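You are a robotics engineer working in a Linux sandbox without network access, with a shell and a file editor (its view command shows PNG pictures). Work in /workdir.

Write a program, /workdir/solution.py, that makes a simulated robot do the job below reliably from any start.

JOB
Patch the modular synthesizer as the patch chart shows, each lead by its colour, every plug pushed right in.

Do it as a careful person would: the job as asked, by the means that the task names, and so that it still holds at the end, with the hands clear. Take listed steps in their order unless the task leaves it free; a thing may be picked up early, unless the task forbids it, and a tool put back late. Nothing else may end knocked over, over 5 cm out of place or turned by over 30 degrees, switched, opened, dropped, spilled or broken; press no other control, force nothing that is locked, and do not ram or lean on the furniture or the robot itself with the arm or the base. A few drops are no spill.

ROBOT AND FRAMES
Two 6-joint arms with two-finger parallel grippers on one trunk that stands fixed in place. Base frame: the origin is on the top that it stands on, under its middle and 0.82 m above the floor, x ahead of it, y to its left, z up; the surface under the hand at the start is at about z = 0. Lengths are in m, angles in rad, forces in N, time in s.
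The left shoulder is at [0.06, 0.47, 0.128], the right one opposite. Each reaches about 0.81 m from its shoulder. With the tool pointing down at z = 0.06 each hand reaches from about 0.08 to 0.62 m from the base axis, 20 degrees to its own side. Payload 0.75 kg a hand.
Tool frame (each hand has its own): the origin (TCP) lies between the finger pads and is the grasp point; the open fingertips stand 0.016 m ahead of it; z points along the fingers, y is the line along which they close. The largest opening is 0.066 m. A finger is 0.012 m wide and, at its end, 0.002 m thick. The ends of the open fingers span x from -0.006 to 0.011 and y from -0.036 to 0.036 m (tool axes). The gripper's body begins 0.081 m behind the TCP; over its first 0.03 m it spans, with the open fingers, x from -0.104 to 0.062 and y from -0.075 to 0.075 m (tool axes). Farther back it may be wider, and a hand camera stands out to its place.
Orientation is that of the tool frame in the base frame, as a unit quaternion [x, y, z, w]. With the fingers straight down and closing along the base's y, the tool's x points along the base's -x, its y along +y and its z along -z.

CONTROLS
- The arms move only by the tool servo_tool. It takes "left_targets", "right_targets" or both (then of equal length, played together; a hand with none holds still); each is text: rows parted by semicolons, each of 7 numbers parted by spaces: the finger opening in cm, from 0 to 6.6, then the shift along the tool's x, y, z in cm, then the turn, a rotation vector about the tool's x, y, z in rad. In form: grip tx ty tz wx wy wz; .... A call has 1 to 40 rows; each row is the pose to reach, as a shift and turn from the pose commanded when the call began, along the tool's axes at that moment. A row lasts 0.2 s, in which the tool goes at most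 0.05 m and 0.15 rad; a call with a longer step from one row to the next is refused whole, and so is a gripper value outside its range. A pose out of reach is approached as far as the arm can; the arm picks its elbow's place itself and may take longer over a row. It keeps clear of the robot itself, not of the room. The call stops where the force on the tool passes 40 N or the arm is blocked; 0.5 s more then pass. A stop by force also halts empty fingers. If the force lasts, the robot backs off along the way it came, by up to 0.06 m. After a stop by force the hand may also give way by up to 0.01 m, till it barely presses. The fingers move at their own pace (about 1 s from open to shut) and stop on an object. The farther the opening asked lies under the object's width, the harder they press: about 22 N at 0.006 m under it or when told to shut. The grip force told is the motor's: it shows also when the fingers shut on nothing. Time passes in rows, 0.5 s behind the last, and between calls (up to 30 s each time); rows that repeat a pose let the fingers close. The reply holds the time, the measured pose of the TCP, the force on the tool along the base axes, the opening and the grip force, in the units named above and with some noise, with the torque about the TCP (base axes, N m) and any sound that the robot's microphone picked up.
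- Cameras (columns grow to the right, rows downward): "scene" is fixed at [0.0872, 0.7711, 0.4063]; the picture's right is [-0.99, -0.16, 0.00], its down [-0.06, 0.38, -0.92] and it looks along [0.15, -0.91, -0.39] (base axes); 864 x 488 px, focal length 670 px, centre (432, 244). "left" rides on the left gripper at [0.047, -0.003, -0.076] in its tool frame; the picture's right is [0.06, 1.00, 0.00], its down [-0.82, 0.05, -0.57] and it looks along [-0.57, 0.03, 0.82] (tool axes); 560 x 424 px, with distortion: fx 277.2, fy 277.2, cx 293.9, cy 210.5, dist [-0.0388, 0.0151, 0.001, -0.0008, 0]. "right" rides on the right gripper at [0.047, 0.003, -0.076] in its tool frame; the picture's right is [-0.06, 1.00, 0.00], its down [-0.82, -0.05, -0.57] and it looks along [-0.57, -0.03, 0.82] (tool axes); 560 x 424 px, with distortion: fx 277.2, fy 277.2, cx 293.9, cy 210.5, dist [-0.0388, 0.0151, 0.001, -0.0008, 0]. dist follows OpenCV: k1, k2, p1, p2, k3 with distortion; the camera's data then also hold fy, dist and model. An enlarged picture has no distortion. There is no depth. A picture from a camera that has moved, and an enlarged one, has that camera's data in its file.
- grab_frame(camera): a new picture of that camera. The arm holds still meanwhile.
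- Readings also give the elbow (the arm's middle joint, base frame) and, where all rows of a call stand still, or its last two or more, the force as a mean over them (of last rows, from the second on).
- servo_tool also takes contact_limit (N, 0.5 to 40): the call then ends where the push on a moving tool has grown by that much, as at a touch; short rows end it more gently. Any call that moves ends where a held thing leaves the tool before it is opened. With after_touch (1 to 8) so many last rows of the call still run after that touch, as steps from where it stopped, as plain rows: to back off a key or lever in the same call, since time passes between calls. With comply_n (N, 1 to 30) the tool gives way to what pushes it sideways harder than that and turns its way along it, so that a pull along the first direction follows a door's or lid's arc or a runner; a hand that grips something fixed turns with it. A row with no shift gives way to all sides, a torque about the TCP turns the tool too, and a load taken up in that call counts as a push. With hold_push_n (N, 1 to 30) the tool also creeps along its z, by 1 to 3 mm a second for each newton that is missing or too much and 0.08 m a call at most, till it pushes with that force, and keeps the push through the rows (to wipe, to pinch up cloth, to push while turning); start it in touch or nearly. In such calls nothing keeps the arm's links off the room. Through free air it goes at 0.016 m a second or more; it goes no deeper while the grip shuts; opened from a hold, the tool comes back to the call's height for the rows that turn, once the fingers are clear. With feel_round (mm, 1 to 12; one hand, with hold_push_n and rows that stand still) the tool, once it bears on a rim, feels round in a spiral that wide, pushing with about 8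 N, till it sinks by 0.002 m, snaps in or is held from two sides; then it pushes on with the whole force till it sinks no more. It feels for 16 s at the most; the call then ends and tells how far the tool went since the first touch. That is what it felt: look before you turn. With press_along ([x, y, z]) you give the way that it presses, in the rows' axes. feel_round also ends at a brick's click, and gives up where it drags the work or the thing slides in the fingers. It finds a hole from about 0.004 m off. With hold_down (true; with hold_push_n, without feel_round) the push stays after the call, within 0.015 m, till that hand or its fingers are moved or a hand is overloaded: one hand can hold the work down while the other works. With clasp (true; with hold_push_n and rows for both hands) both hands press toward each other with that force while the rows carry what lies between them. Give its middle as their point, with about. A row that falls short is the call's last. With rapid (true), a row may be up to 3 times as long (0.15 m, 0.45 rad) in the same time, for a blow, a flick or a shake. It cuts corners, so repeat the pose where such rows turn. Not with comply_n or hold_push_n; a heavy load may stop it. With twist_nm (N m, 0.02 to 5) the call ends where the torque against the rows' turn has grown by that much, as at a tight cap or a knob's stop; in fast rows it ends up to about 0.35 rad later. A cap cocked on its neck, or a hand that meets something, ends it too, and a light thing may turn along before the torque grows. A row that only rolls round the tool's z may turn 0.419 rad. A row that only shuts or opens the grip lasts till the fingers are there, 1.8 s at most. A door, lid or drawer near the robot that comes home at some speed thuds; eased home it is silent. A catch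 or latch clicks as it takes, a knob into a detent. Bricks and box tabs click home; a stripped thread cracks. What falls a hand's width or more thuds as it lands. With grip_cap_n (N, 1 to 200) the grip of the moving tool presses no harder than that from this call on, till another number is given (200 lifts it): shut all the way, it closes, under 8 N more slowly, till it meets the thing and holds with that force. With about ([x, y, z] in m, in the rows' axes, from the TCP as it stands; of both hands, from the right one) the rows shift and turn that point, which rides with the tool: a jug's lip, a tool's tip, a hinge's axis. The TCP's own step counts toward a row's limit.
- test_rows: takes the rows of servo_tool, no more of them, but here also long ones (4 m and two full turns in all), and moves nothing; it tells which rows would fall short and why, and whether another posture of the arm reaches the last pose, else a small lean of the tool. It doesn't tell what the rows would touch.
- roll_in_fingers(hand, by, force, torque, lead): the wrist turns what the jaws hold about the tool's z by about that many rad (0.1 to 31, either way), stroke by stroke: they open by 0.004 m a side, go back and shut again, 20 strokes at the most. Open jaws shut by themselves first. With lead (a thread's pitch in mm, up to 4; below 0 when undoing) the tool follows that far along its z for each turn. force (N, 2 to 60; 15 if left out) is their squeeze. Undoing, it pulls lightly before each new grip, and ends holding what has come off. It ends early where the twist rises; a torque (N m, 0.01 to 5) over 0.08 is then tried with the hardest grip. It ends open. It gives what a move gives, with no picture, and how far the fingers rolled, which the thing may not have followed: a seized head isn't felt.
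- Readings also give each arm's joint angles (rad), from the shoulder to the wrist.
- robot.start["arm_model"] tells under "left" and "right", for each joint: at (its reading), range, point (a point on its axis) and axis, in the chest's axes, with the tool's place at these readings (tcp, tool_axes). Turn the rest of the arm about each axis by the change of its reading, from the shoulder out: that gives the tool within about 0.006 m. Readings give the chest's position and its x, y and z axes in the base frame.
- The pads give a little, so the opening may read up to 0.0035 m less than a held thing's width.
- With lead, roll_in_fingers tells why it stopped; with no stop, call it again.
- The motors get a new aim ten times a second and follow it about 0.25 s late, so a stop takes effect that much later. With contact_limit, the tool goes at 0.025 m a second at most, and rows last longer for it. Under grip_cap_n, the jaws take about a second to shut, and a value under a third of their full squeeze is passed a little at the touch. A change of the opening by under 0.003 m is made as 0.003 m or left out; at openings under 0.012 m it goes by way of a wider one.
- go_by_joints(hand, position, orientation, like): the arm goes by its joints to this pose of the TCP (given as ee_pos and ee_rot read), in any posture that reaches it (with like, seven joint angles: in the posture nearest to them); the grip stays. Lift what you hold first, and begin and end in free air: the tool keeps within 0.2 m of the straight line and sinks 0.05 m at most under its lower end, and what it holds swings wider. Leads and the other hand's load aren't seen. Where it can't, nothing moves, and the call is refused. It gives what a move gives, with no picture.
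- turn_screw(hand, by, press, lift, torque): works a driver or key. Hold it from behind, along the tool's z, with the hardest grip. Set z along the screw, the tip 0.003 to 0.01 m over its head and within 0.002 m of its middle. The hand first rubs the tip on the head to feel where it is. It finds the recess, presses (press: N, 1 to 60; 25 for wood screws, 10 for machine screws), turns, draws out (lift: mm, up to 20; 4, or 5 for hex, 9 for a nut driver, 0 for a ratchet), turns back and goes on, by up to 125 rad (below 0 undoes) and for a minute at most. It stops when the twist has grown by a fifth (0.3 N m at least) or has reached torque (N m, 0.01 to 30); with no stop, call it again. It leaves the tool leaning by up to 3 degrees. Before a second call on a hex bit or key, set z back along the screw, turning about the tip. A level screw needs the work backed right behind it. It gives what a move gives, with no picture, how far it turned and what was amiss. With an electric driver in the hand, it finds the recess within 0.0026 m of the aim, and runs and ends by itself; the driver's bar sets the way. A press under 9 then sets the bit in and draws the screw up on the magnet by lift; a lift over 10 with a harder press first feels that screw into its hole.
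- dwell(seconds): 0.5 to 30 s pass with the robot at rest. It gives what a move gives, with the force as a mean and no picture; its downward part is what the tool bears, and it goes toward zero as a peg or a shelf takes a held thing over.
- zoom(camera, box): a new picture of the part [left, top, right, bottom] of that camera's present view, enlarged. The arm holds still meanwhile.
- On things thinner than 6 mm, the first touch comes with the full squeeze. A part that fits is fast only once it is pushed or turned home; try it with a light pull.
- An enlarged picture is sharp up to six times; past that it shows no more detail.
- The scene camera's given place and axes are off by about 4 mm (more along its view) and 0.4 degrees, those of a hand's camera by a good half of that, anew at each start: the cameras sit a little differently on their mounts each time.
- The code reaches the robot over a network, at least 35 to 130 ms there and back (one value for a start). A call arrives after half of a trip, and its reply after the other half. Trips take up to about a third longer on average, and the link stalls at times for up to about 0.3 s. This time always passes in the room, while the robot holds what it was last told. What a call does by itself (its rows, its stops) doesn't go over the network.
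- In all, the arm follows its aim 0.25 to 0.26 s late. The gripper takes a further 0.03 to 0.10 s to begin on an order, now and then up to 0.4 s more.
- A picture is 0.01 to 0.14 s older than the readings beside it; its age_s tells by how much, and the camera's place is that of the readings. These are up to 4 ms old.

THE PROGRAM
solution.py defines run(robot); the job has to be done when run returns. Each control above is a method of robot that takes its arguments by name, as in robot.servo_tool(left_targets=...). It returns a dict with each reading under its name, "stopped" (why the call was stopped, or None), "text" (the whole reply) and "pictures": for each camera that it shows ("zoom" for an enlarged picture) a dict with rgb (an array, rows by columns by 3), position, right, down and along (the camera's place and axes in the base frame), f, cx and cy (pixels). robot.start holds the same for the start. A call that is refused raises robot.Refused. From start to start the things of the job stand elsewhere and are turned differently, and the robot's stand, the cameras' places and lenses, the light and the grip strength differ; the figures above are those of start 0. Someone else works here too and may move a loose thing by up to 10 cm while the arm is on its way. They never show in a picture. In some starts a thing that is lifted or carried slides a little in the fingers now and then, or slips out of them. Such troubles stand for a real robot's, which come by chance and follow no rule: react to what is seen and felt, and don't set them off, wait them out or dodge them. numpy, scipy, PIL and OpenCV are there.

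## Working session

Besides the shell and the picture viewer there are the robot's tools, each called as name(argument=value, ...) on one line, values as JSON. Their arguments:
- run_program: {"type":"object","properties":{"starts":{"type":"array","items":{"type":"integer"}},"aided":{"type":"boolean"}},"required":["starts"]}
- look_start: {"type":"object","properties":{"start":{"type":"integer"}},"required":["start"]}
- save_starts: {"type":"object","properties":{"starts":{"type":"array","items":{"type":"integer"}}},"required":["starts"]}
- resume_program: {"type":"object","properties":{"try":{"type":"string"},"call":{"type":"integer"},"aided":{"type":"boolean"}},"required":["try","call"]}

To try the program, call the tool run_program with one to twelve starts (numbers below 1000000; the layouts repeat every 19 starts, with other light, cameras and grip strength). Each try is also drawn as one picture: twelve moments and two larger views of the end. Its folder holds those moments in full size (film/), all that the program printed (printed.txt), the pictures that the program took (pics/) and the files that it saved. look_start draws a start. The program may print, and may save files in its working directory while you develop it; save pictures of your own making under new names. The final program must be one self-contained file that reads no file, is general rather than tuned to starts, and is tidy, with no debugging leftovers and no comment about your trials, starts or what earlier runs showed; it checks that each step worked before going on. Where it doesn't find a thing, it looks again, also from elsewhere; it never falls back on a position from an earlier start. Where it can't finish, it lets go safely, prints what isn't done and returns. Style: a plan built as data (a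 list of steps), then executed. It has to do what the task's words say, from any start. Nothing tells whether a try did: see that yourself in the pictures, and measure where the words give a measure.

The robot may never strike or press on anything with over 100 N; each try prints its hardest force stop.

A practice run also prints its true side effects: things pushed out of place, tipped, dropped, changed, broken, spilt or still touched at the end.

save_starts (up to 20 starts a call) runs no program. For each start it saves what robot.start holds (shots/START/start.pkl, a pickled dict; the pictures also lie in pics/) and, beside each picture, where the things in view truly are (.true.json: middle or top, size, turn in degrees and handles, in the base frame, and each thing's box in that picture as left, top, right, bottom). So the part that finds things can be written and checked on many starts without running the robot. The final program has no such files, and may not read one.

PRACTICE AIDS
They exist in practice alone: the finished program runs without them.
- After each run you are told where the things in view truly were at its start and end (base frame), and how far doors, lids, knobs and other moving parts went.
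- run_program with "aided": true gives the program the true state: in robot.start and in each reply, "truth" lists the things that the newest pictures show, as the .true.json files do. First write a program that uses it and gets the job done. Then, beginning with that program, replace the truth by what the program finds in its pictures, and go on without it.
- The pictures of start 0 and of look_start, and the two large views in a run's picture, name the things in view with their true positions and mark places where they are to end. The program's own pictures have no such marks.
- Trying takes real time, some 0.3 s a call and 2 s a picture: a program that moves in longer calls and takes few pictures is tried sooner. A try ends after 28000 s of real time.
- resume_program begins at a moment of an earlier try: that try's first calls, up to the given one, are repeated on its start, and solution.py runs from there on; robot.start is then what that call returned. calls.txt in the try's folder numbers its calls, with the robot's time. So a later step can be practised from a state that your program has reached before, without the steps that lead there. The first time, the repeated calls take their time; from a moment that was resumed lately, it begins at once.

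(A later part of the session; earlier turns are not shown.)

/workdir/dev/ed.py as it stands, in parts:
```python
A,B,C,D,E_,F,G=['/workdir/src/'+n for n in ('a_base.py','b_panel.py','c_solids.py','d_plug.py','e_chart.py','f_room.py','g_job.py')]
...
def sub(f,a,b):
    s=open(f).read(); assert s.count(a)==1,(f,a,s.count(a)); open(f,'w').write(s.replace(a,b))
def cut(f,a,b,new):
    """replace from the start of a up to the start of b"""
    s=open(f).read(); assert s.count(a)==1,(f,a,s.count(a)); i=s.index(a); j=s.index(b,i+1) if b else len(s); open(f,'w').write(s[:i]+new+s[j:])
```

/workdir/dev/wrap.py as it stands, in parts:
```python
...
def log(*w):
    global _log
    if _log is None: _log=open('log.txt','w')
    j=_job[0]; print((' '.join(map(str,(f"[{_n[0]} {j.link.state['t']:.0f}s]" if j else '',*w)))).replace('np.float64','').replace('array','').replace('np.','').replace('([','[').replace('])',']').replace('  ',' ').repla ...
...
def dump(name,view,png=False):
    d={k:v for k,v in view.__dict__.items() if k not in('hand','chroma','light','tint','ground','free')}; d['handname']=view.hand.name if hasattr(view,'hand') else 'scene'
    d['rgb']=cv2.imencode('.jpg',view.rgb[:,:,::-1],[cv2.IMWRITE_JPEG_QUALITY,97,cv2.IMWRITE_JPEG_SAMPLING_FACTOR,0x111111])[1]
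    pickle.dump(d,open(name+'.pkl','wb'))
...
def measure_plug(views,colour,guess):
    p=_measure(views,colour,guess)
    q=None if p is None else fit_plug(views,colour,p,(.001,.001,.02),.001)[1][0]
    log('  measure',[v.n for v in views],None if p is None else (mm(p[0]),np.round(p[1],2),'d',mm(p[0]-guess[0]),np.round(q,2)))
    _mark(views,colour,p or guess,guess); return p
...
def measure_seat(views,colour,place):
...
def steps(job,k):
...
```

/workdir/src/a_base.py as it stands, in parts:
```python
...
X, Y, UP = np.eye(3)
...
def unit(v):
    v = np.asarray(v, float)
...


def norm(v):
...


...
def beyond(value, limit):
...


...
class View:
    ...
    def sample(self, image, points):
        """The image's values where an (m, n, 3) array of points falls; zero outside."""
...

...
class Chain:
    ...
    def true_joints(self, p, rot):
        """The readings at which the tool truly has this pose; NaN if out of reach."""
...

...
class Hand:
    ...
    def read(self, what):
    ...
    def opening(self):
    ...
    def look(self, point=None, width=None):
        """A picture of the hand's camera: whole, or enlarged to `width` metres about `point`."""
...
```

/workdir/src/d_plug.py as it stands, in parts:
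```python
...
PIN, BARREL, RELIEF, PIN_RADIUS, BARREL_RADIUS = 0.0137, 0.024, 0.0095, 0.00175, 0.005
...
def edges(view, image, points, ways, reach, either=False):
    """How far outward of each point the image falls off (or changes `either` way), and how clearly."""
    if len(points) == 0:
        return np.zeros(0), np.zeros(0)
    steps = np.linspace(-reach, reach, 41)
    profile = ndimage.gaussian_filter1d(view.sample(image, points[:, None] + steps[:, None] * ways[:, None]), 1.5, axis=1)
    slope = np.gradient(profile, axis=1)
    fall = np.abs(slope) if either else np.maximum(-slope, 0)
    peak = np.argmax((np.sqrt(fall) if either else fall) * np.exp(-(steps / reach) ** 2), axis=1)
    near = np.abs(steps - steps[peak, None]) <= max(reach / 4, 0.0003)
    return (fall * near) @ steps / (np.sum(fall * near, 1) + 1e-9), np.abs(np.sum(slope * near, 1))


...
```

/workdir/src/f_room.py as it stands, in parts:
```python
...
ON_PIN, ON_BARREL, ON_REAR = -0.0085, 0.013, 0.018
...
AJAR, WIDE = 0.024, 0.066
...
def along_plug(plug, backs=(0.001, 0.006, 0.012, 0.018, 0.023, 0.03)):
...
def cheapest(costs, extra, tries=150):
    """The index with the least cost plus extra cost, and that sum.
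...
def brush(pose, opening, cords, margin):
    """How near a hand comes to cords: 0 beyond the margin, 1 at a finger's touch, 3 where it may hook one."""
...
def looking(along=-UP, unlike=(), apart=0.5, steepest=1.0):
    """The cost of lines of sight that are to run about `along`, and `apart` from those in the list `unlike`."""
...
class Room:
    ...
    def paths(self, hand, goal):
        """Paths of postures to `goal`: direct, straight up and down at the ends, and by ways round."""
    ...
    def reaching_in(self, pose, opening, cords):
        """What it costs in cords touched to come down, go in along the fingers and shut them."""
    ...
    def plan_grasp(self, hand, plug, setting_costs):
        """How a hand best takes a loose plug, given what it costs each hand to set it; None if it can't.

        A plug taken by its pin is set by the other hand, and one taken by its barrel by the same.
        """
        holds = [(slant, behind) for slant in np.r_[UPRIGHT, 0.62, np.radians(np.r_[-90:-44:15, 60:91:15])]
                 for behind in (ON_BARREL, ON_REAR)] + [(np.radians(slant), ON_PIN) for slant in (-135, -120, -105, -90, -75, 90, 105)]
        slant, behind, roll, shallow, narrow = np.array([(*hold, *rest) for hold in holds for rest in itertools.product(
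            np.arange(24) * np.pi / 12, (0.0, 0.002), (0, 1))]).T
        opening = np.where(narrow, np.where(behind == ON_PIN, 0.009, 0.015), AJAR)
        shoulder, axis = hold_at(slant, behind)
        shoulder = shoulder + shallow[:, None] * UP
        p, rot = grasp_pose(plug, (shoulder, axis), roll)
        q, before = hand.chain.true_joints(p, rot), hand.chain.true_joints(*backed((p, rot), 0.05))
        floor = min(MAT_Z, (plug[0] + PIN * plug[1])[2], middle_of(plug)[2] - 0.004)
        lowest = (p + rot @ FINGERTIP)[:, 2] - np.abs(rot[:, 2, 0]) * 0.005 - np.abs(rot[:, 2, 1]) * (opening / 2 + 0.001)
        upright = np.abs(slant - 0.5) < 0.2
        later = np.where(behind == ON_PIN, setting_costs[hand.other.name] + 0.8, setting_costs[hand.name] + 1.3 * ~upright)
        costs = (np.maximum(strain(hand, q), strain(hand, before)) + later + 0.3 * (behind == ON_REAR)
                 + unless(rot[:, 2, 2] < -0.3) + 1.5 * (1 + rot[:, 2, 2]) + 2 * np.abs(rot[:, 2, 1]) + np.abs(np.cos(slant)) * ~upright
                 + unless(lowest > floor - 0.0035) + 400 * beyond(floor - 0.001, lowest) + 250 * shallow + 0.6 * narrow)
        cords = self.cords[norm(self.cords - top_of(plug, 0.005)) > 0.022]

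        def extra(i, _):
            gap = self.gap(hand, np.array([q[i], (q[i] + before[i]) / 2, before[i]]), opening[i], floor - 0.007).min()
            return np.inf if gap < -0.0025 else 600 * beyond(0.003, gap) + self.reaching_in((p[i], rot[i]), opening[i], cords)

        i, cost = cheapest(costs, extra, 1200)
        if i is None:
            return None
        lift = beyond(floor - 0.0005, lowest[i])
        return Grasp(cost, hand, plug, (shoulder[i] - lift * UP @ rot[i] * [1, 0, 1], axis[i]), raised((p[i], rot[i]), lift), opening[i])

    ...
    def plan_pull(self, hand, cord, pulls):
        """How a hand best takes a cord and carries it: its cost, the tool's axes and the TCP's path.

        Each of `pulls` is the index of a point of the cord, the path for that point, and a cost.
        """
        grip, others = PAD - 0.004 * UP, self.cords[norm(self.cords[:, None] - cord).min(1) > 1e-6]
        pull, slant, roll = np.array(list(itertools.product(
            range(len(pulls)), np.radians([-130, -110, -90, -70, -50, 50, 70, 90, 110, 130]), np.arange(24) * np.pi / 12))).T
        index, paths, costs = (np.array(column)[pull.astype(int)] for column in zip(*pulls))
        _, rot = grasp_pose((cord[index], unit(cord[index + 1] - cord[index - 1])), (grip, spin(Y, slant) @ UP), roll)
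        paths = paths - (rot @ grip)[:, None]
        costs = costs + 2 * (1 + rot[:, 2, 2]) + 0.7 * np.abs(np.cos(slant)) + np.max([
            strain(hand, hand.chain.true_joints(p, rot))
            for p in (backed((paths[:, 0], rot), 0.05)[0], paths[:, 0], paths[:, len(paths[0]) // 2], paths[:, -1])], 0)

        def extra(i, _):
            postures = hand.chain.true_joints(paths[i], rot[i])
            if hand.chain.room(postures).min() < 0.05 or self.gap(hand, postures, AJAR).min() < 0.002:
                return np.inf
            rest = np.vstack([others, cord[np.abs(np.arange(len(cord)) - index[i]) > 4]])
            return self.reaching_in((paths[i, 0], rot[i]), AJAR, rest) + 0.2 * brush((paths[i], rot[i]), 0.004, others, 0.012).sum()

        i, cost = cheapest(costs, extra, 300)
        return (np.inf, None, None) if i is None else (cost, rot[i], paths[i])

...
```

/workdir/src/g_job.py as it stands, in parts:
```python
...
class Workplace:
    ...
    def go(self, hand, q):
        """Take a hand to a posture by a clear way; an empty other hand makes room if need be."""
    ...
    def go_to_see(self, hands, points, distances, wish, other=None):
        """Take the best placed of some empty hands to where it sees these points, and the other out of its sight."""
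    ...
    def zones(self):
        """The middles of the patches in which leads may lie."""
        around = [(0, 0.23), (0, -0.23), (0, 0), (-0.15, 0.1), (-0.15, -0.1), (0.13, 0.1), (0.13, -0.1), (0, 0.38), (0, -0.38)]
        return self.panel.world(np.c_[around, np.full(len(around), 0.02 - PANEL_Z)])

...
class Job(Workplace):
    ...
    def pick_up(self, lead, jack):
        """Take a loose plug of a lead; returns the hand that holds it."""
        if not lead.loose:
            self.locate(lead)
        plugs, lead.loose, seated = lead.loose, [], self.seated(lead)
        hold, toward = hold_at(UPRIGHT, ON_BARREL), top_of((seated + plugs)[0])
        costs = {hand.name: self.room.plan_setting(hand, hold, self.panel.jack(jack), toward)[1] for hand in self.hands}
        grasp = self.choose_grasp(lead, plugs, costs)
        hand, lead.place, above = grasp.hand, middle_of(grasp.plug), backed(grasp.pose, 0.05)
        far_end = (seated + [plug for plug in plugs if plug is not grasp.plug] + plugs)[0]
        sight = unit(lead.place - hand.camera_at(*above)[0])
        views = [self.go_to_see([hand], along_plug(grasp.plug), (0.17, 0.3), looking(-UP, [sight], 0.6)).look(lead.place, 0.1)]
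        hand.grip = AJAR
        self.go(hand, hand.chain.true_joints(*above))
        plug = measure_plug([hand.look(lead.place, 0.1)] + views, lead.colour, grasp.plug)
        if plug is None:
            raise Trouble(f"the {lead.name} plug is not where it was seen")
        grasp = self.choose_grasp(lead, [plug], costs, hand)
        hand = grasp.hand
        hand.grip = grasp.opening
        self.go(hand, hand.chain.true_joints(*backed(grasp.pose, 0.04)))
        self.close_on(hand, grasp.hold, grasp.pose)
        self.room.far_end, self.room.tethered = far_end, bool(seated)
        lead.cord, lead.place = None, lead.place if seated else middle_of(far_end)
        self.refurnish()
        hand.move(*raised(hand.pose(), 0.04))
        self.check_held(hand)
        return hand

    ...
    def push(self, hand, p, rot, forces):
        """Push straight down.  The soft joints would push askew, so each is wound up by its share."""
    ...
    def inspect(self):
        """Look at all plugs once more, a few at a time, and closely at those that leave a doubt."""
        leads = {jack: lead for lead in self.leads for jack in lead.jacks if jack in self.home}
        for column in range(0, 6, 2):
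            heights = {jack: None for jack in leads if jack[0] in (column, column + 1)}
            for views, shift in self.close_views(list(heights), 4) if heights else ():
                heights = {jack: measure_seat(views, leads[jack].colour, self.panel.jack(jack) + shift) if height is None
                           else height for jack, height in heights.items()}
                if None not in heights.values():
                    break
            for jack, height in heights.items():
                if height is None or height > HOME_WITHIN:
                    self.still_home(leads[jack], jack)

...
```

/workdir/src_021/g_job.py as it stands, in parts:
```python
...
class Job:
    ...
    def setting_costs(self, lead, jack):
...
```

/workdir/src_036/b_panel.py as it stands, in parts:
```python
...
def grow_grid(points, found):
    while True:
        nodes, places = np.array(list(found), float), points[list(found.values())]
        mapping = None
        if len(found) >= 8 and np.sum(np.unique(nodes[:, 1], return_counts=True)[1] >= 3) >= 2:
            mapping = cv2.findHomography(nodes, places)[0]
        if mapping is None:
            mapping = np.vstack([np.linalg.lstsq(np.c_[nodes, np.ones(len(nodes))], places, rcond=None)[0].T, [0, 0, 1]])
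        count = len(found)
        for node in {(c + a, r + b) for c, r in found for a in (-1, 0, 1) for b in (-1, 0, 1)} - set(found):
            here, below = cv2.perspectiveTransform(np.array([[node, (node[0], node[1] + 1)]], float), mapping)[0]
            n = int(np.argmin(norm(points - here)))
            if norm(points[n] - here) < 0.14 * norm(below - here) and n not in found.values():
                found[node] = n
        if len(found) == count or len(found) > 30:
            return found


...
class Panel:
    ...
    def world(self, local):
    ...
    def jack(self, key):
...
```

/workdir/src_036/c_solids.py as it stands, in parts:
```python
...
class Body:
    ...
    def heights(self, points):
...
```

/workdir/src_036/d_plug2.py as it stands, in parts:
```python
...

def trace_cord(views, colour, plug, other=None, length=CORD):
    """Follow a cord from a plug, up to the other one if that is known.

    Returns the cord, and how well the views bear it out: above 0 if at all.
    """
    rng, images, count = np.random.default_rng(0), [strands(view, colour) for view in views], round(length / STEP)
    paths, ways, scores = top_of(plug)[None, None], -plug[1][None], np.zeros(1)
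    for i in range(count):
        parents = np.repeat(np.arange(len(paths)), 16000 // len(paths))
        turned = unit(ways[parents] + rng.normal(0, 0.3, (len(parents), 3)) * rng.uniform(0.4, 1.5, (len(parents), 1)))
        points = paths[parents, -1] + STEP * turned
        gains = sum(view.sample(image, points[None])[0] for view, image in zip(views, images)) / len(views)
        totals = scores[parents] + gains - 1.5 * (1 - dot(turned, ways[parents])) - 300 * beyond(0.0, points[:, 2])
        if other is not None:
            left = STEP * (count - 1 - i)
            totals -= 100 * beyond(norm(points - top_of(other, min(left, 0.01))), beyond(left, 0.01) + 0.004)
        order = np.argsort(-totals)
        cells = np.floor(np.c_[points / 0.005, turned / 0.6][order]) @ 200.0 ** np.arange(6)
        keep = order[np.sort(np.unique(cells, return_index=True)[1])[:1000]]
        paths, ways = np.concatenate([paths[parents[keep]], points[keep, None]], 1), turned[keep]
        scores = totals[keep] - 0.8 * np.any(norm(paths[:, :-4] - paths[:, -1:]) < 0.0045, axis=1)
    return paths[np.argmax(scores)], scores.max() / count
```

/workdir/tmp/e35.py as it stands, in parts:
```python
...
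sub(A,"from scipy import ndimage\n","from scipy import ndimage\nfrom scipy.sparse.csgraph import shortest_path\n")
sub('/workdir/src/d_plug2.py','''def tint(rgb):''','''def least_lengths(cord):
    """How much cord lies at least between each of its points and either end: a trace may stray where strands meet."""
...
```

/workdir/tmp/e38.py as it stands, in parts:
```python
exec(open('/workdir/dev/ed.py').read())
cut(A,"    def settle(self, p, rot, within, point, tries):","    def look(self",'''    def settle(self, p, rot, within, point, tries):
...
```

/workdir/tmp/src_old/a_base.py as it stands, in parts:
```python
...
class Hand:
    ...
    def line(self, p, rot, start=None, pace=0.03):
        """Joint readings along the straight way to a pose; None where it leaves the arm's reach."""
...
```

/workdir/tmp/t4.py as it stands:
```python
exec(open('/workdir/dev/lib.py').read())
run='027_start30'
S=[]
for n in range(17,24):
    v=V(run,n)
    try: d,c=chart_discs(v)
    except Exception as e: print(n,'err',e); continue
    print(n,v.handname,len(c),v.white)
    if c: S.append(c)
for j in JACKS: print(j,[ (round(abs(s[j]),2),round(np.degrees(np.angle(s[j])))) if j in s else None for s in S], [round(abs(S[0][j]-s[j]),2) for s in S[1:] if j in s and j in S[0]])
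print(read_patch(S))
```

```bash
cd /workdir; cat > tmp/e39.py <<'EOF'
exec(open('/workdir/dev/ed.py').read())
sub(F,'''        later = np.where(behind == ON_PIN, setting_costs[hand.other.name] + 0.8, setting_costs[hand.name] + 1.3 * ~upright)
''','''        later = np.where(behind == ON_PIN, setting_costs[hand.other.name] + 0.8 + 2.5 * len(hand.balked),
                         setting_costs[hand.name] + 1.3 * ~upright)
''')
EOF
python3 tmp/e39.py; sed -n 140,280p src/b_panel.py; cat src/c_solids.py; cat > dev/unused.py <<'EOF'
import ast,re,glob,collections
s=''.join(open(f).read() for f in sorted(glob.glob('/workdir/src/*.py')))
t=ast.parse(s); names=collections.Counter(re.findall(r'[A-Za-z_]\w*',s))
for n in ast.walk(t):
    if isinstance(n,(ast.FunctionDef,ast.ClassDef)) and names[n.name]<2: print('unused def',n.name)
    if isinstance(n,ast.Name) and isinstance(n.ctx,ast.Store) and names[n.id]<2 and n.id!='_': print('unused name',n.id,n.lineno)
    if isinstance(n,ast.Attribute) and isinstance(n.ctx,ast.Store) and names[n.attr]<2: print('unused attr',n.attr)
    if isinstance(n,ast.alias) and names[n.name]<2: print('unused import',n.name)
    if isinstance(n,ast.FunctionDef):
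        st={x.id for x in ast.walk(n) if isinstance(x,ast.Name) and isinstance(x.ctx,ast.Store)}|{a.arg for a in n.args.args}
        ld={x.id for x in ast.walk(n) if isinstance(x,ast.Name) and isinstance(x.ctx,ast.Load)}
        if st-ld-{'_','self'}: print('unused local',n.name,st-ld-{'_','self'})
L=s.split('\n'); print(len(L),'lines; over 120:',sum(len(l)>120 for l in L),'max',max(map(len,L)))
EOF
python3 dev/unused.py
```

```text
        return resect(view, np.array([self.jack(k) for k in rings]), np.array(list(rings.values())), spread)


def panel_through(keys, places):
    """The panel that has these jacks at these places."""
    local = np.array([JACKS[key] for key in keys])
    a, b = local - local.mean(0), places - places.mean(0)
    yaw = np.arctan2(np.cross(a, b)[:, 2].sum(), (a * b).sum())
    return Panel(*(places.mean(0) - spin(UP, yaw) @ local.mean(0))[:2], yaw)


def spot_panel(view):
    """Search a view for the grid of jacks: the panel as this view places it, and the rings' pixels."""
    step = 0.0009
    middle = view.on_level(view.size * [0.5, 0.3], PANEL_Z)[0]
    places = ring_middles(view, level_map(middle, np.eye(3), (0.22, 0.32), step), step)

    def is_basis(a, b):
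        return (0.037 < norm(a) < 0.061 and 0.58 < norm(b) / norm(a) < 0.85 and unit(a)[1] < -0.7
                and unit(b)[0] < -0.7 and abs(unit(a) @ unit(b)) < 0.3)

    found = find_grid(places[:, :2], is_basis) if len(places) >= 9 else {}
    if len(found) < 9:
        return None, {}
    places = places[list(found.values())]
    return panel_through(found, places), dict(zip(found, view.project(places)))


def guess_panel(view, panel):
    """About where a calibrated view shows the white face of the panel, which may have been moved."""
    step = 0.002
    local = level_map(np.zeros(3), np.eye(3), HALF_CASE + 0.01, step)
    pattern = np.where(np.all(np.abs(local[..., :2]) < HALF_CASE - [0, 0.01], axis=-1), 1.0, -2.0)
    shade = (view.rgb / view.white).min(2)
    whiteness = np.clip(5 * (shade / np.percentile(shade, 97) - 0.6), -1, 1).astype(np.float32)
    for outline_ in finger_outlines(view, view.tcp, view.tool_axes, view.opening):
        cv2.fillConvexPoly(whiteness, outline_.astype(np.int32), 0.0)
    guesses = []
    for yaw in panel.stand[2] + np.radians(np.arange(-24, 25, 2)):
        raster = level_map(panel.centre, spin(UP, yaw), HALF_CASE + 0.13, step)
        match = cv2.matchTemplate(view.sample(whiteness, raster), pattern.astype(np.float32), cv2.TM_CCORR)
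        _, score, _, (j, i) = cv2.minMaxLoc(match)
        guesses.append((score, Panel(*raster[i + pattern.shape[0] // 2, j + pattern.shape[1] // 2, :2], yaw)))
    return max(guesses, key=lambda guess: guess[0])[1]


def refine_panel(view, guess):
    """The panel by the rings that a calibrated view shows near a guess; None if there are too few."""
    seen = ring_middles(view, level_map(guess.centre, guess.axes, HALF_CASE + 0.02, 0.0009), 0.0009)
    pairs, best = [(key, place) for key in JACKS for place in seen if norm(place - guess.jack(key)) < 0.011], {}
    for pair in itertools.combinations(pairs, 2):
        trial = panel_through([key for key, _ in pair], np.array([place for _, place in pair]))
        best = max(best, {key: place for key, place in pairs if norm(place - trial.jack(key)) < 0.0015}, key=len)
    rings = panel_through(best, np.array(list(best.values()))).rings(view) if len(best) >= 2 else {}
    return panel_through(rings, view.on_level(list(rings.values()), PANEL_Z)) if len(rings) >= 3 else None


def sharpen(view, panel, rings):
    """Set a view's camera by the rings it shows; tells whether they fit well."""
    for _ in range(2):
        panel.fix_view(view, rings, (0.1, 0.3))
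        rings = panel.rings(view)
        if len(rings) < 9:
            return False
    return np.median(panel.fix_view(view, rings, (0.1, 0.3))) < 0.25


class Calibration:
    """Fits the errors of both arms and the panel's place to all sightings of the panel."""
    NOISE = np.array([0.0003] * 3 + [0.0008] * 3)

    def __init__(self, hands):
        self.hands, self.sightings, self.panel = hands, [], None
        self.whites = {name: [] for name in hands}

    def add(self, view):
        panel, rings = spot_panel(view)
        if panel is None or not sharpen(view, self.panel or panel, rings):
            return False
        self.panel = self.panel or panel
        beside = view.sample(view.rgb.astype(np.float32), self.panel.world(GRID[:, None] + 0.013 * np.array([Y, -Y])))
        self.whites[view.hand.name].append(np.median(beside.reshape(-1, 3), 0))
        view.hand.white = np.median(self.whites[view.hand.name], 0)
        to_panel = np.kron(np.eye(2), self.panel.axes)
        doubt = np.linalg.inv(to_panel.T @ view.info @ to_panel) + np.diag(self.NOISE ** 2)
        self.sightings.append((view, self.panel.local(view.place), self.panel.axes.T @ view.axes,
                               np.linalg.cholesky(np.linalg.inv(doubt)).T))
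        self.solve()
        return True

    def misses(self, x, sightings):
        panel, errors = Panel(*x[-3:]), dict(zip(HANDS, np.split(x[:-3], 2)))
        out = []
        for view, place, axes, weight in sightings:
            p, rot = view.hand.chain.true_camera(view.joints, view.told_place, view.told_axes, errors[view.hand.name])
            out.append(weight @ np.r_[panel.local(p) - place, turn_of(panel.axes.T @ rot @ axes.T)])
        return np.array(out)

    def solve(self):
        x = np.concatenate([self.hands[h].chain.errors for h in HANDS] + [self.panel.stand])
        spread = np.tile(Chain.SPREAD, 2)
        x, _ = gauss_newton(lambda x: np.r_[self.misses(x, self.sightings).ravel(), x[:-3] / spread],
                            x, np.full(len(x), 1e-5), 2)
        for name, errors in zip(HANDS, np.split(x[:-3], 2)):
            self.hands[name].chain.errors = errors
        self.panel = Panel(*x[-3:])

    def viewpoints(self, hand, count):
        """Varied poses from which a hand sees the whole grid, each telling the most that is new."""
        rng, n, options = np.random.default_rng(0), 2500, []
        side = np.sign(hand.chain.shoulder[1])
        rot = tool_axes(np.pi + side * rng.uniform(-1.3, 1.9, n), rng.uniform(-0.7, 0.7, n), rng.uniform(-0.6, 0.6, n))
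        aim = self.panel.world(GRID.mean(0) + rng.uniform(-0.03, 0.03, (n, 3)) * [1, 1, 0])
        p = aim - rot @ unit([-0.2, 0, 1]) * rng.uniform(0.19, 0.36, (n, 1)) - rot @ hand.mount[0]
        q = hand.chain.true_joints(p, rot)
        fit = ((hand.chain.room(q) > 0.15) & (np.abs(q[:, 3]) < 1.7) & (p[:, 2] > 0.16) & (p[:, 0] > 0.14)
               & (p[:, 0] < self.panel.centre[0] + 0.07) & (norm(p[:, :2]) > 0.21))
        for i in np.flatnonzero(fit):
            camera = hand.camera_at(p[i], rot[i])
            pixels = hand.lens.project(self.panel.world(GRID), *camera)
            hidden = behind_fingers(finger_outlines(hand.lens, p[i], rot[i], 0.066, *camera), pixels, 8)
            if np.sum(hand.lens.shows(pixels, 15) & ~hidden) >= 17 and len(options) < 80:
                options.append((q[i], self.sensitivity(hand, q[i])))
        info, chosen = np.diag(Chain.SPREAD ** -2.0), []
        while options and len(chosen) < count:
            gains = [np.linalg.slogdet(info + jac.T @ jac)[1] for _, jac in options]
            q, jac = options.pop(int(np.argmax(gains)))
            info += jac.T @ jac
            chosen.append(q)
        return sorted(chosen, key=lambda q: q[5])

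    def sensitivity(self, hand, q):
        p, rot = hand.chain.read_pose(q)
        told = p + rot @ hand.mount[0], rot @ hand.mount[1]
        moved = [hand.chain.true_camera(q, *told, 1e-4 * d) for d in np.eye(len(Chain.SPREAD))]
        return np.array([np.r_[a - told[0], turn_of(b @ told[1].T)] / self.NOISE for a, b in moved]).T / 1e-4


# ---------------------------------------------------------------- keeping clear

def box(x, y, z):
    return np.array(list(itertools.product(x, y, z)))


class Body:
    """A few convex parts, each given by its corners."""

    def __init__(self, parts, fine=0.012):
        planes = [np.unique(ConvexHull(corners).equations.round(7), axis=0) for corners in parts]
        self.planes, self.firsts = np.vstack(planes), np.cumsum([0] + [len(p) for p in planes[:-1]])
        self.points = np.vstack([np.linspace(a, b, int(norm(a - b) / fine) + 2)
                                 for corners, faces in zip(parts, planes)
                                 for a, b in itertools.combinations(corners, 2)
                                 if np.sum(np.abs(np.c_[[a, b], [1, 1]] @ faces.T).max(0) < 1e-6) >= 2])

    def heights(self, points):
        return points @ self.planes[:, :3].T + self.planes[:, 3]

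    def distance(self, points):
        """At least how far each point lies outside."""
        return np.maximum.reduceat(self.heights(points), self.firsts, axis=-1).min(-1)

    def blocks(self, starts, ends):
        """Whether each line from a start to an end passes through a part."""
        a, b = self.heights(starts), self.heights(ends)
        share = a / np.where(a == b, 1e-12, a - b)
        enter = np.maximum.reduceat(np.where(a > 0, np.where(b > 0, 2.0, share), 0.0), self.firsts, axis=-1)
        leave = np.minimum.reduceat(np.where(b > 0, share, 1.0), self.firsts, axis=-1)
        return np.any(enter < leave, axis=-1)

    def gap(self, pose, other, other_pose=(np.zeros(3), np.eye(3))):
        return np.minimum(other.distance(into(other_pose, out_of(pose, self.points))).min(-1),
                          self.distance(into(pose, out_of(other_pose, other.points))).min(-1))


def out_of(pose, points):
    """Points given in the frame of a pose (or of each of a stack of poses), in the base frame."""
    return pose[0][..., None, :] + points @ undo(pose[1])


def into(pose, points):
    return (points - pose[0][..., None, :]) @ pose[1]


def finger_parts(opening, side):
    tip = np.vstack([box((-0.0015, 0.009), (0, 0.002), (0.016,)), box((-0.024, 0.02), (0.005, 0.024), (-0.03,))])
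    root = box((-0.03, 0.031), (0.005, 0.029), (-0.074, -0.03))
    return [(part + [0, opening / 2, 0]) * [1, side, 1] for part in (tip, root)]


@functools.lru_cache(None)
def gripper(opening):
    """A hand in its tool frame: fingers, rail, the two camera housings and the wrist."""
    return Body(finger_parts(opening, 1) + finger_parts(opening, -1) + [
        box((-0.028, 0.024), (-0.076, 0.076), (-0.1, -0.074)), box((0.02, 0.063), (-0.014, 0.014), (-0.096, -0.072)),
        box((-0.118, -0.03), (-0.023, 0.023), (-0.14, -0.094)), box((-0.04, 0.04), (-0.04, 0.04), (-0.23, -0.1))])
unused import numpy
2371 lines; over 120: 45 max 139
```

```bash
cd /workdir; python3 -c "import black" 2>&1 | tail -1; awk 'length>120{print FILENAME":"FNR": "$0}' src/*.py | sed 's/src\///'
```

```text
ModuleNotFoundError: No module named 'black'
a_base.py:393:         """Correct the pose until a point of the tool frame is that near its goal; tells whether it landed on something."""
b_panel.py:48:             mapping = np.vstack([np.linalg.lstsq(np.c_[nodes, np.ones(len(nodes))], places, rcond=None)[0].T, [0, 0, 1]])
d_plug.py:89:     profile = ndimage.gaussian_filter1d(view.sample(image, points[:, None] + steps[:, None] * ways[:, None]), 1.5, axis=1)
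d_plug.py:107:         parts += [(i, pin_outline, 4 * np.log(cv2.GaussianBlur(view.grey(), (0, 0), 1.0) + 10)) for i, view in enumerate(views)]
d_plug.py:109:     spread = np.r_[np.repeat(doubt, (2, 1, 3)), [1e-5, 1e-5, 1e-5, 0.0002], np.tile([0.0004, 0.0004, 0.0004, 0.0002], count - 1)]
d_plug.py:122:             found.append([miss + ways @ slack[i, :3], clarity, np.full(len(ways), k), np.flatnonzero(seen) >= 2 * len(FLANK)])
d_plug.py:211:         fits.append(fit_plug(views, colour, (tip + depth * sight - PIN * axis, axis), (0.003, 0.003, 0.1), 0.0015, pin=True))
d_plug2.py:44:     share = np.clip(share.real, 0, 1) * np.exp(-(np.angle(share) / tolerance) ** 4) * (np.abs(colour - view.ground) > 0.2)
d_plug2.py:46:     return (view.free * np.log((0.1 + cv2.GaussianBlur(np.maximum(share, covered), (0, 0), 1.0)) / 0.4)).astype(np.float32)
e_chart.py:27:         return 20 < norm(a) < 90 and 0.4 < norm(b) / norm(a) < 1 and min(unit(a) @ unit(right), unit(b) @ unit(down)) > 0.8
e_chart.py:35:     return discs, {jack: chroma(cv2.getRectSubPix(smooth, (1, 1), tuple(discs[jack]))[0, 0], view.white) for jack in found}
e_chart.py:53:     if not jacks or any(partner.get(b) != a or abs(np.angle(colours[a] / colours[b])) > 0.2 for a, b in partner.items()):
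f_room.py:116:     return np.maximum(beyond(needed, norm(points[..., None, :2] - places[:, :2]).min(-1)), beyond(points[..., 2], 0.125))
f_room.py:143:         self.balls = np.vstack([self.robot, np.c_[case, np.zeros(8)], np.c_[panel.world(KNOBS), np.full(6, 0.009)], *plugs])
f_room.py:159:         return np.minimum(self.boxes.distance(points), (norm(points[..., None, :] - self.balls[:, :3]) - self.balls[:, 3]).min(-1))
f_room.py:194:         options += [way(rng.uniform(0.1, 0.35), [via] * int(chain.room(via) > 0.02), rng.uniform(0.1, 0.35)) for via in vias]
f_room.py:241:         postures, width = other or (np.array([hand.other.joints() if busy else hand.other.parked]), hand.other.opening())
f_room.py:272:         way = np.vstack([backed(pose, np.array([[0.0], [0.02]]))[0], raised(backed(pose, 0.04), np.arange(0, 0.1, 0.03))[0]])
f_room.py:281:                  for behind in (ON_BARREL, ON_REAR)] + [(np.radians(slant), ON_PIN) for slant in (-135, -120, -105, -90, -75, 90, 105)]
f_room.py:290:         lowest = (p + rot @ FINGERTIP)[:, 2] - np.abs(rot[:, 2, 0]) * 0.005 - np.abs(rot[:, 2, 1]) * (opening / 2 + 0.001)
f_room.py:295:                  + unless(rot[:, 2, 2] < -0.3) + 1.5 * (1 + rot[:, 2, 2]) + 2 * np.abs(rot[:, 2, 1]) + np.abs(np.cos(slant)) * ~upright
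f_room.py:301:             return np.inf if gap < -0.0025 else 600 * beyond(0.003, gap) + self.reaching_in((p[i], rot[i]), opening[i], cords)
f_room.py:307:         return Grasp(cost, hand, plug, (shoulder[i] - lift * UP @ rot[i] * [1, 0, 1], axis[i]), raised((p[i], rot[i]), lift), opening[i])
f_room.py:345:                  + 0.4 * (1 + dot(unit(far - top_of(plug, 0.03)), plug[1])) + 2 * norm(p - target) + 3 * norm(p - giver.pose()[0])
f_room.py:354:             giving, coming = (backed(pose, np.array([[0.0], [0.06]])) for pose in ((p[i], rot[i]), (taker_p[i], taker_rot[i])))
f_room.py:362:                 5 * brush(poses, AJAR, self.cords, 0.045).max() + 0.4 * brush(poses, AJAR, own, 0.015).max() for poses in (giving, coming))
f_room.py:391:             range(len(pulls)), np.radians([-130, -110, -90, -70, -50, 50, 70, 90, 110, 130]), np.arange(24) * np.pi / 12))).T
f_room.py:404:             return self.reaching_in((paths[i, 0], rot[i]), AJAR, rest) + 0.2 * brush((paths[i], rot[i]), 0.004, others, 0.012).sum()
g_job.py:83:         options = [(*self.room.viewpoint(hand, points, distances, wish, other), hand) for hand in hands if hand.hold is None]
g_job.py:89:             hidden = [1 - np.mean(in_sight(hand.imagine(q, WIDE, (posture, WIDE)), points)) for posture in (rest.joints(), rest.parked)]
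g_job.py:110:         shifts = [view.on_level([rings[jack]], PANEL_Z)[0] - self.panel.jack(jack) for jack in empty & set(jacks) or empty or rings]
g_job.py:167:         around = [(0, 0.23), (0, -0.23), (0, 0), (-0.15, 0.1), (-0.15, -0.1), (0.13, 0.1), (0.13, -0.1), (0, 0.38), (0, -0.38)]
g_job.py:172:         seats = np.reshape([self.panel.jack(jack) + z * UP for jack in self.plugged for z in (0.012, 0.024, 0.036)], (-1, 3))
g_job.py:174:                  and Body([self.chart]).distance(middle_of(plug)) > 0.002 and np.all(norm(seats - middle_of(plug)) > 0.0095)]
g_job.py:208:         alike = max(([other for other in stands if norm((other - stand) * [1, 1, 0.1]) < 0.003] for stand in stands), key=len, default=[])
g_job.py:232:                            + [patch_of(self.whereabouts(lead)[0], (0.04, 0.03)) for lead in leads if len(self.seated(lead)) == 1])
g_job.py:251:         for views in self.views_of(points, (0.24, 0.36), most, lambda hand: self.jack_view(hand, jacks), along, 0.8, 0.84):
g_job.py:310:         views = [self.go_to_see([hand], along_plug(grasp.plug), (0.17, 0.3), looking(-UP, [sight], 0.6)).look(lead.place, 0.1)]
g_job.py:402:         postures = np.vstack([hand.chain.true_joints(*raised(pose, (0.02, 0.0, 0.07))), hand.chain.true_joints(*backed(pose, 0.05))])
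g_job.py:445:         raise Trouble(f"the pin doesn't find jack {jack}" if is_upright(hand.hold) else "the plug has shifted in the fingers")
g_job.py:475:         hand.way = np.sign(hand.chain.true_joints(p, rot) - hand.chain.true_joints(p + PIN * UP, rot)) * [0, 1, 1, 1, 1, 1]
g_job.py:595:             totals = costs + unless(norm(targets - tops[0]) < reach) + 3 * ways[:, 0] + 30 * beyond(0.04, ways.min(1)) + 0.1 * k
g_job.py:627:         places = np.array([self.panel.jack(jack) for lead in self.leads for jack in lead.jacks if jack not in self.plugged])
g_job.py:731:                 heights = {jack: measure_seat(views, leads[jack].colour, self.panel.jack(jack) + shift) if height is None
g_job.py:757:                 sum(covers(lead, jack) for other in left if other is not lead for jack in other.jacks), min(lead.jacks)))
```

```bash
cd /workdir; cat > dev/wrapl.py <<'EOF'
import ast,glob,io,tokenize,re
LIM=120
def cands(src,ln):
    out=[];stack=[];prev=None
    for t in tokenize.generate_tokens(io.StringIO(src).readline):
        if t.start[0]==ln and stack and prev is not None and prev.end[0]==ln:
            k=None
            if t.string in('for','if','else','and','or') : k={'for':0,'if':.5,'else':.3,'and':.6,'or':.6}[t.string]
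            elif prev.string==',': k=.4
            elif t.string in '+-' and t.string and t.start[1]>prev.end[1] and t.line[t.end[1]]==' ': k=.8
            elif t.string in('*','@','&') and t.line[t.end[1]]==' ': k=1.3
            if k is not None: out.append((len(stack)*2+k,t.start[1],stack[-1]))
        if t.type==tokenize.OP and t.string in '([{':
            stack.append(t.end[1] if t.line[t.end[1]:].strip() else len(t.line)-len(t.line.lstrip())+4)
        if t.type==tokenize.OP and t.string in ')]}': stack.pop()
        prev=t
    return out
def attempt(L,i):
    l=L[i]; best=None
    for k,col,ind in cands('\n'.join(L),i+1):
        a,b=l[:col].rstrip(),' '*ind+l[col:]
        if len(a)<=LIM and len(b)<=LIM:
            s=k+abs(len(a)-95)/60+(3 if len(b.strip())<14 else 0)
            if best is None or s<best[0]: best=(s,[a,b])
    return best
for f in sorted(glob.glob('/workdir/src/*.py')):
    src=open(f).read(); L=src.split('\n'); i=0
    while i<len(L):
        if len(L[i])>LIM:
            opts=[attempt(L,i)]
            m=re.match(r'(\s*(?:return |[\w.]+ = ))(.*)$',L[i])
            if m and m.group(2).count('(')==m.group(2).count(')') and m.group(2).count('[')==m.group(2).count(']'):
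                o=attempt(L[:i]+[m.group(1)+'('+m.group(2)+')']+L[i+1:],i)
                if o and o[1][1].startswith(' '*(len(m.group(1))+1)) and o[1][1][len(m.group(1))+1]!=' ': opts.append((o[0]+.1,o[1]))
            opts=[o for o in opts if o]
            if opts: new=min(opts)[1]; L[i:i+1]=new; print('\n'.join(new))
            else: print('!!',f[13:],i+1,L[i])
        i+=1
    new='\n'.join(L); assert ast.dump(ast.parse(new))==ast.dump(ast.parse(src)),f; open(f,'w').write(new)
EOF
python3 dev/wrapl.py
```

```text
!! a_base.py 393         """Correct the pose until a point of the tool frame is that near its goal; tells whether it landed on something."""
            mapping = np.vstack([np.linalg.lstsq(np.c_[nodes, np.ones(len(nodes))], places,
                                                 rcond=None)[0].T, [0, 0, 1]])
    profile = ndimage.gaussian_filter1d(view.sample(image,
                                                    points[:, None] + steps[:, None] * ways[:, None]), 1.5, axis=1)
        parts += [(i, pin_outline, 4 * np.log(cv2.GaussianBlur(view.grey(), (0, 0), 1.0) + 10))
                  for i, view in enumerate(views)]
    spread = np.r_[np.repeat(doubt, (2, 1, 3)), [1e-5, 1e-5, 1e-5, 0.0002],
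                   np.tile([0.0004, 0.0004, 0.0004, 0.0002], count - 1)]
            found.append([miss + ways @ slack[i, :3], clarity, np.full(len(ways), k),
                          np.flatnonzero(seen) >= 2 * len(FLANK)])
        fits.append(fit_plug(views, colour, (tip + depth * sight - PIN * axis, axis),
                             (0.003, 0.003, 0.1), 0.0015, pin=True))
    share = np.clip(share.real, 0,
                    1) * np.exp(-(np.angle(share) / tolerance) ** 4) * (np.abs(colour - view.ground) > 0.2)
    return (view.free
            * np.log((0.1 + cv2.GaussianBlur(np.maximum(share, covered), (0, 0), 1.0)) / 0.4)).astype(np.float32)
        return 20 < norm(a) < 90 and 0.4 < norm(b) / norm(a) < 1 and min(unit(a) @ unit(right),
                                                                         unit(b) @ unit(down)) > 0.8
    return discs, {jack: chroma(cv2.getRectSubPix(smooth, (1, 1), tuple(discs[jack]))[0, 0], view.white)
                   for jack in found}
    if not jacks or any(partner.get(b) != a or abs(np.angle(colours[a] / colours[b])) > 0.2
                        for a, b in partner.items()):
    return np.maximum(beyond(needed, norm(points[..., None, :2] - places[:, :2]).min(-1)),
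                      beyond(points[..., 2], 0.125))
        self.balls = np.vstack([self.robot, np.c_[case, np.zeros(8)],
                                np.c_[panel.world(KNOBS), np.full(6, 0.009)], *plugs])
        return np.minimum(self.boxes.distance(points),
                          (norm(points[..., None, :] - self.balls[:, :3]) - self.balls[:, 3]).min(-1))
        options += [way(rng.uniform(0.1, 0.35), [via] * int(chain.room(via) > 0.02), rng.uniform(0.1, 0.35))
                    for via in vias]
        postures, width = other or (np.array([hand.other.joints() if busy else hand.other.parked]),
                                    hand.other.opening())
        way = np.vstack([backed(pose, np.array([[0.0], [0.02]]))[0],
                         raised(backed(pose, 0.04), np.arange(0, 0.1, 0.03))[0]])
                 for behind in (ON_BARREL, ON_REAR)] + [(np.radians(slant), ON_PIN)
                                                        for slant in (-135, -120, -105, -90, -75, 90, 105)]
        lowest = ((p + rot @ FINGERTIP)[:, 2] - np.abs(rot[:, 2, 0]) * 0.005
                  - np.abs(rot[:, 2, 1]) * (opening / 2 + 0.001))
                 + unless(rot[:, 2, 2] < -0.3) + 1.5 * (1 + rot[:, 2, 2]) + 2 * np.abs(rot[:, 2, 1])
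                 + np.abs(np.cos(slant)) * ~upright
            return np.inf if gap < -0.0025 else 600 * beyond(0.003, gap) + self.reaching_in((p[i], rot[i]),
                                                                                            opening[i], cords)
        return Grasp(cost, hand, plug, (shoulder[i] - lift * UP @ rot[i] * [1, 0, 1], axis[i]),
                     raised((p[i], rot[i]), lift), opening[i])
                 + 0.4 * (1 + dot(unit(far - top_of(plug, 0.03)), plug[1])) + 2 * norm(p - target)
                 + 3 * norm(p - giver.pose()[0])
            giving, coming = (backed(pose, np.array([[0.0], [0.06]]))
                              for pose in ((p[i], rot[i]), (taker_p[i], taker_rot[i])))
                5 * brush(poses, AJAR, self.cords, 0.045).max() + 0.4 * brush(poses, AJAR, own, 0.015).max()
                for poses in (giving, coming))
            range(len(pulls)), np.radians([-130, -110, -90, -70, -50, 50, 70, 90, 110, 130]),
            np.arange(24) * np.pi / 12))).T
            return self.reaching_in((paths[i, 0], rot[i]), AJAR, rest) + 0.2 * brush((paths[i], rot[i]),
                                                                                     0.004, others, 0.012).sum()
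        options = [(*self.room.viewpoint(hand, points, distances, wish, other), hand)
                   for hand in hands if hand.hold is None]
            hidden = [1 - np.mean(in_sight(hand.imagine(q, WIDE, (posture, WIDE)), points))
                      for posture in (rest.joints(), rest.parked)]
        shifts = [view.on_level([rings[jack]], PANEL_Z)[0] - self.panel.jack(jack)
                  for jack in empty & set(jacks) or empty or rings]
        around = [(0, 0.23), (0, -0.23), (0, 0), (-0.15, 0.1), (-0.15, -0.1), (0.13, 0.1),
                  (0.13, -0.1), (0, 0.38), (0, -0.38)]
        seats = np.reshape([self.panel.jack(jack) + z * UP for jack in self.plugged
                            for z in (0.012, 0.024, 0.036)], (-1, 3))
                 and Body([self.chart]).distance(middle_of(plug)) > 0.002
                 and np.all(norm(seats - middle_of(plug)) > 0.0095)]
        alike = max(([other for other in stands if norm((other - stand) * [1, 1, 0.1]) < 0.003] for stand in stands),
                    key=len, default=[])
                           + [patch_of(self.whereabouts(lead)[0], (0.04, 0.03))
                              for lead in leads if len(self.seated(lead)) == 1])
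        for views in self.views_of(points, (0.24, 0.36), most, lambda hand: self.jack_view(hand, jacks),
                                   along, 0.8, 0.84):
        views = [self.go_to_see([hand], along_plug(grasp.plug), (0.17, 0.3),
                                looking(-UP, [sight], 0.6)).look(lead.place, 0.1)]
        postures = np.vstack([hand.chain.true_joints(*raised(pose, (0.02, 0.0, 0.07))),
                              hand.chain.true_joints(*backed(pose, 0.05))])
        raise Trouble(f"the pin doesn't find jack {jack}" if is_upright(hand.hold)
                      else "the plug has shifted in the fingers")
        hand.way = np.sign(hand.chain.true_joints(p, rot) - hand.chain.true_joints(p + PIN * UP, rot)) * [0,
                                                                                                          1, 1, 1, 1, 1]
            totals = (costs + unless(norm(targets - tops[0]) < reach) + 3 * ways[:, 0]
                      + 30 * beyond(0.04, ways.min(1)) + 0.1 * k)
        places = np.array([self.panel.jack(jack) for lead in self.leads
                           for jack in lead.jacks if jack not in self.plugged])
                heights = {jack: measure_seat(views, leads[jack].colour, self.panel.jack(jack) + shift)
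                           if height is None
                sum(covers(lead, jack) for other in left if other is not lead for jack in other.jacks),
                min(lead.jacks)))
```

```bash
cd /workdir; cat > tmp/e40.py <<'EOF'
exec(open('/workdir/dev/ed.py').read())
D2='/workdir/src/d_plug2.py'
sub(A,'''"""Correct the pose until a point of the tool frame is that near its goal; tells whether it landed on something."""''','''"""Correct the pose until a point of the tool is that near its goal; tells whether it landed on something."""''')
cut(B,"            mapping = np.vstack([np.linalg.lstsq(","        count = len(found)",'''            affine = np.linalg.lstsq(np.c_[nodes, np.ones(len(nodes))], places, rcond=None)[0]
            mapping = np.vstack([affine.T, [0, 0, 1]])
''')
cut(D,"    profile = ndimage.gaussian_filter1d(view.sample(image,","    fall = np.abs",'''    profile = view.sample(image, points[:, None] + steps[:, None] * ways[:, None])
    slope = np.gradient(ndimage.gaussian_filter1d(profile, 1.5, axis=1), axis=1)
''')
cut(D2,"    share = np.clip(share.real, 0,","def trace_cord",'''    share = (np.clip(share.real, 0, 1) * np.exp(-(np.angle(share) / tolerance) ** 4)
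             * (np.abs(colour - view.ground) > 0.2))
    covered = 0.12 * (np.abs(view.tint - view.ground) > 0.3)
    odds = (0.1 + cv2.GaussianBlur(np.maximum(share, covered), (0, 0), 1.0)) / 0.4
    return (view.free * np.log(odds)).astype(np.float32)


''')
cut(E_,"        return 20 < norm(a) < 90","    found = find_grid",'''        return (20 < norm(a) < 90 and 0.4 < norm(b) / norm(a) < 1
                and min(unit(a) @ unit(right), unit(b) @ unit(down)) > 0.8)

''')
cut(F,"                 for behind in (ON_BARREL, ON_REAR)] + [","        slant, behind, roll, shallow",'''                 for behind in (ON_BARREL, ON_REAR)]
        holds += [(np.radians(slant), ON_PIN) for slant in (-135, -120, -105, -90, -75, 90, 105)]
''')
cut(F,"            return np.inf if gap < -0.0025 else","        i, cost = cheapest(costs, extra, 1200)",'''            if gap < -0.0025:
                return np.inf
            return 600 * beyond(0.003, gap) + self.reaching_in((p[i], rot[i]), opening[i], cords)

''')
cut(F,"            return self.reaching_in((paths[i, 0], rot[i]), AJAR, rest) +","        i, cost = cheapest(costs, extra, 300)",'''            return (self.reaching_in((paths[i, 0], rot[i]), AJAR, rest)
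                    + 0.2 * brush((paths[i], rot[i]), 0.004, others, 0.012).sum())

''')
cut(G,"        hand.way = np.sign(hand.chain.true_joints(p, rot) -","        return True\n\n    def push(",'''        travel = hand.chain.true_joints(p, rot) - hand.chain.true_joints(p + PIN * UP, rot)
        hand.way = np.sign(travel) * [0, 1, 1, 1, 1, 1]
''')
cut(G,"                heights = {jack: measure_seat(views, leads[jack].colour","                if None not in heights.values():",'''                for jack in [jack for jack in heights if heights[jack] is None]:
                    heights[jack] = measure_seat(views, leads[jack].colour, self.panel.jack(jack) + shift)
''')
cut(G,"        views = [self.go_to_see([hand], along_plug(grasp.plug)","        hand.grip = AJAR\n        self.go(hand, hand.chain.true_joints(*above))",'''        self.go_to_see([hand], along_plug(grasp.plug), (0.17, 0.3), looking(-UP, [sight], 0.6))
        aside = hand.look(lead.place, 0.1)
''')
sub(G,"plug = measure_plug([hand.look(lead.place, 0.1)] + views, lead.colour, grasp.plug)","plug = measure_plug([hand.look(lead.place, 0.1), aside], lead.colour, grasp.plug)")
cut(G,"        around = [(0, 0.23)","        return self.panel.world(np.c_[around",'''        around = [(0, 0.23), (0, -0.23), (0, 0), (-0.15, 0.1), (-0.15, -0.1), (0.13, 0.1), (0.13, -0.1),
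                  (0, 0.38), (0, -0.38)]
''')
EOF
python3 tmp/e40.py; python3 dev/unused.py; dev/build.sh; rm -rf src_041; cp -r src src_041; python3 tmp/t4.py | tail -1 | cut -c1-200
```

```text
unused import numpy
2414 lines; over 120: 0 max 120
[(np.complex128(0.6874312974474603+0.02132865196907092j), (0, 0), (1, 0)), (np.complex128(0.5222832910667505+0.659147962907696j), (0, 1), (2, 0)), (np.complex128(-0.5193016847409972-0.5139111197388178
```

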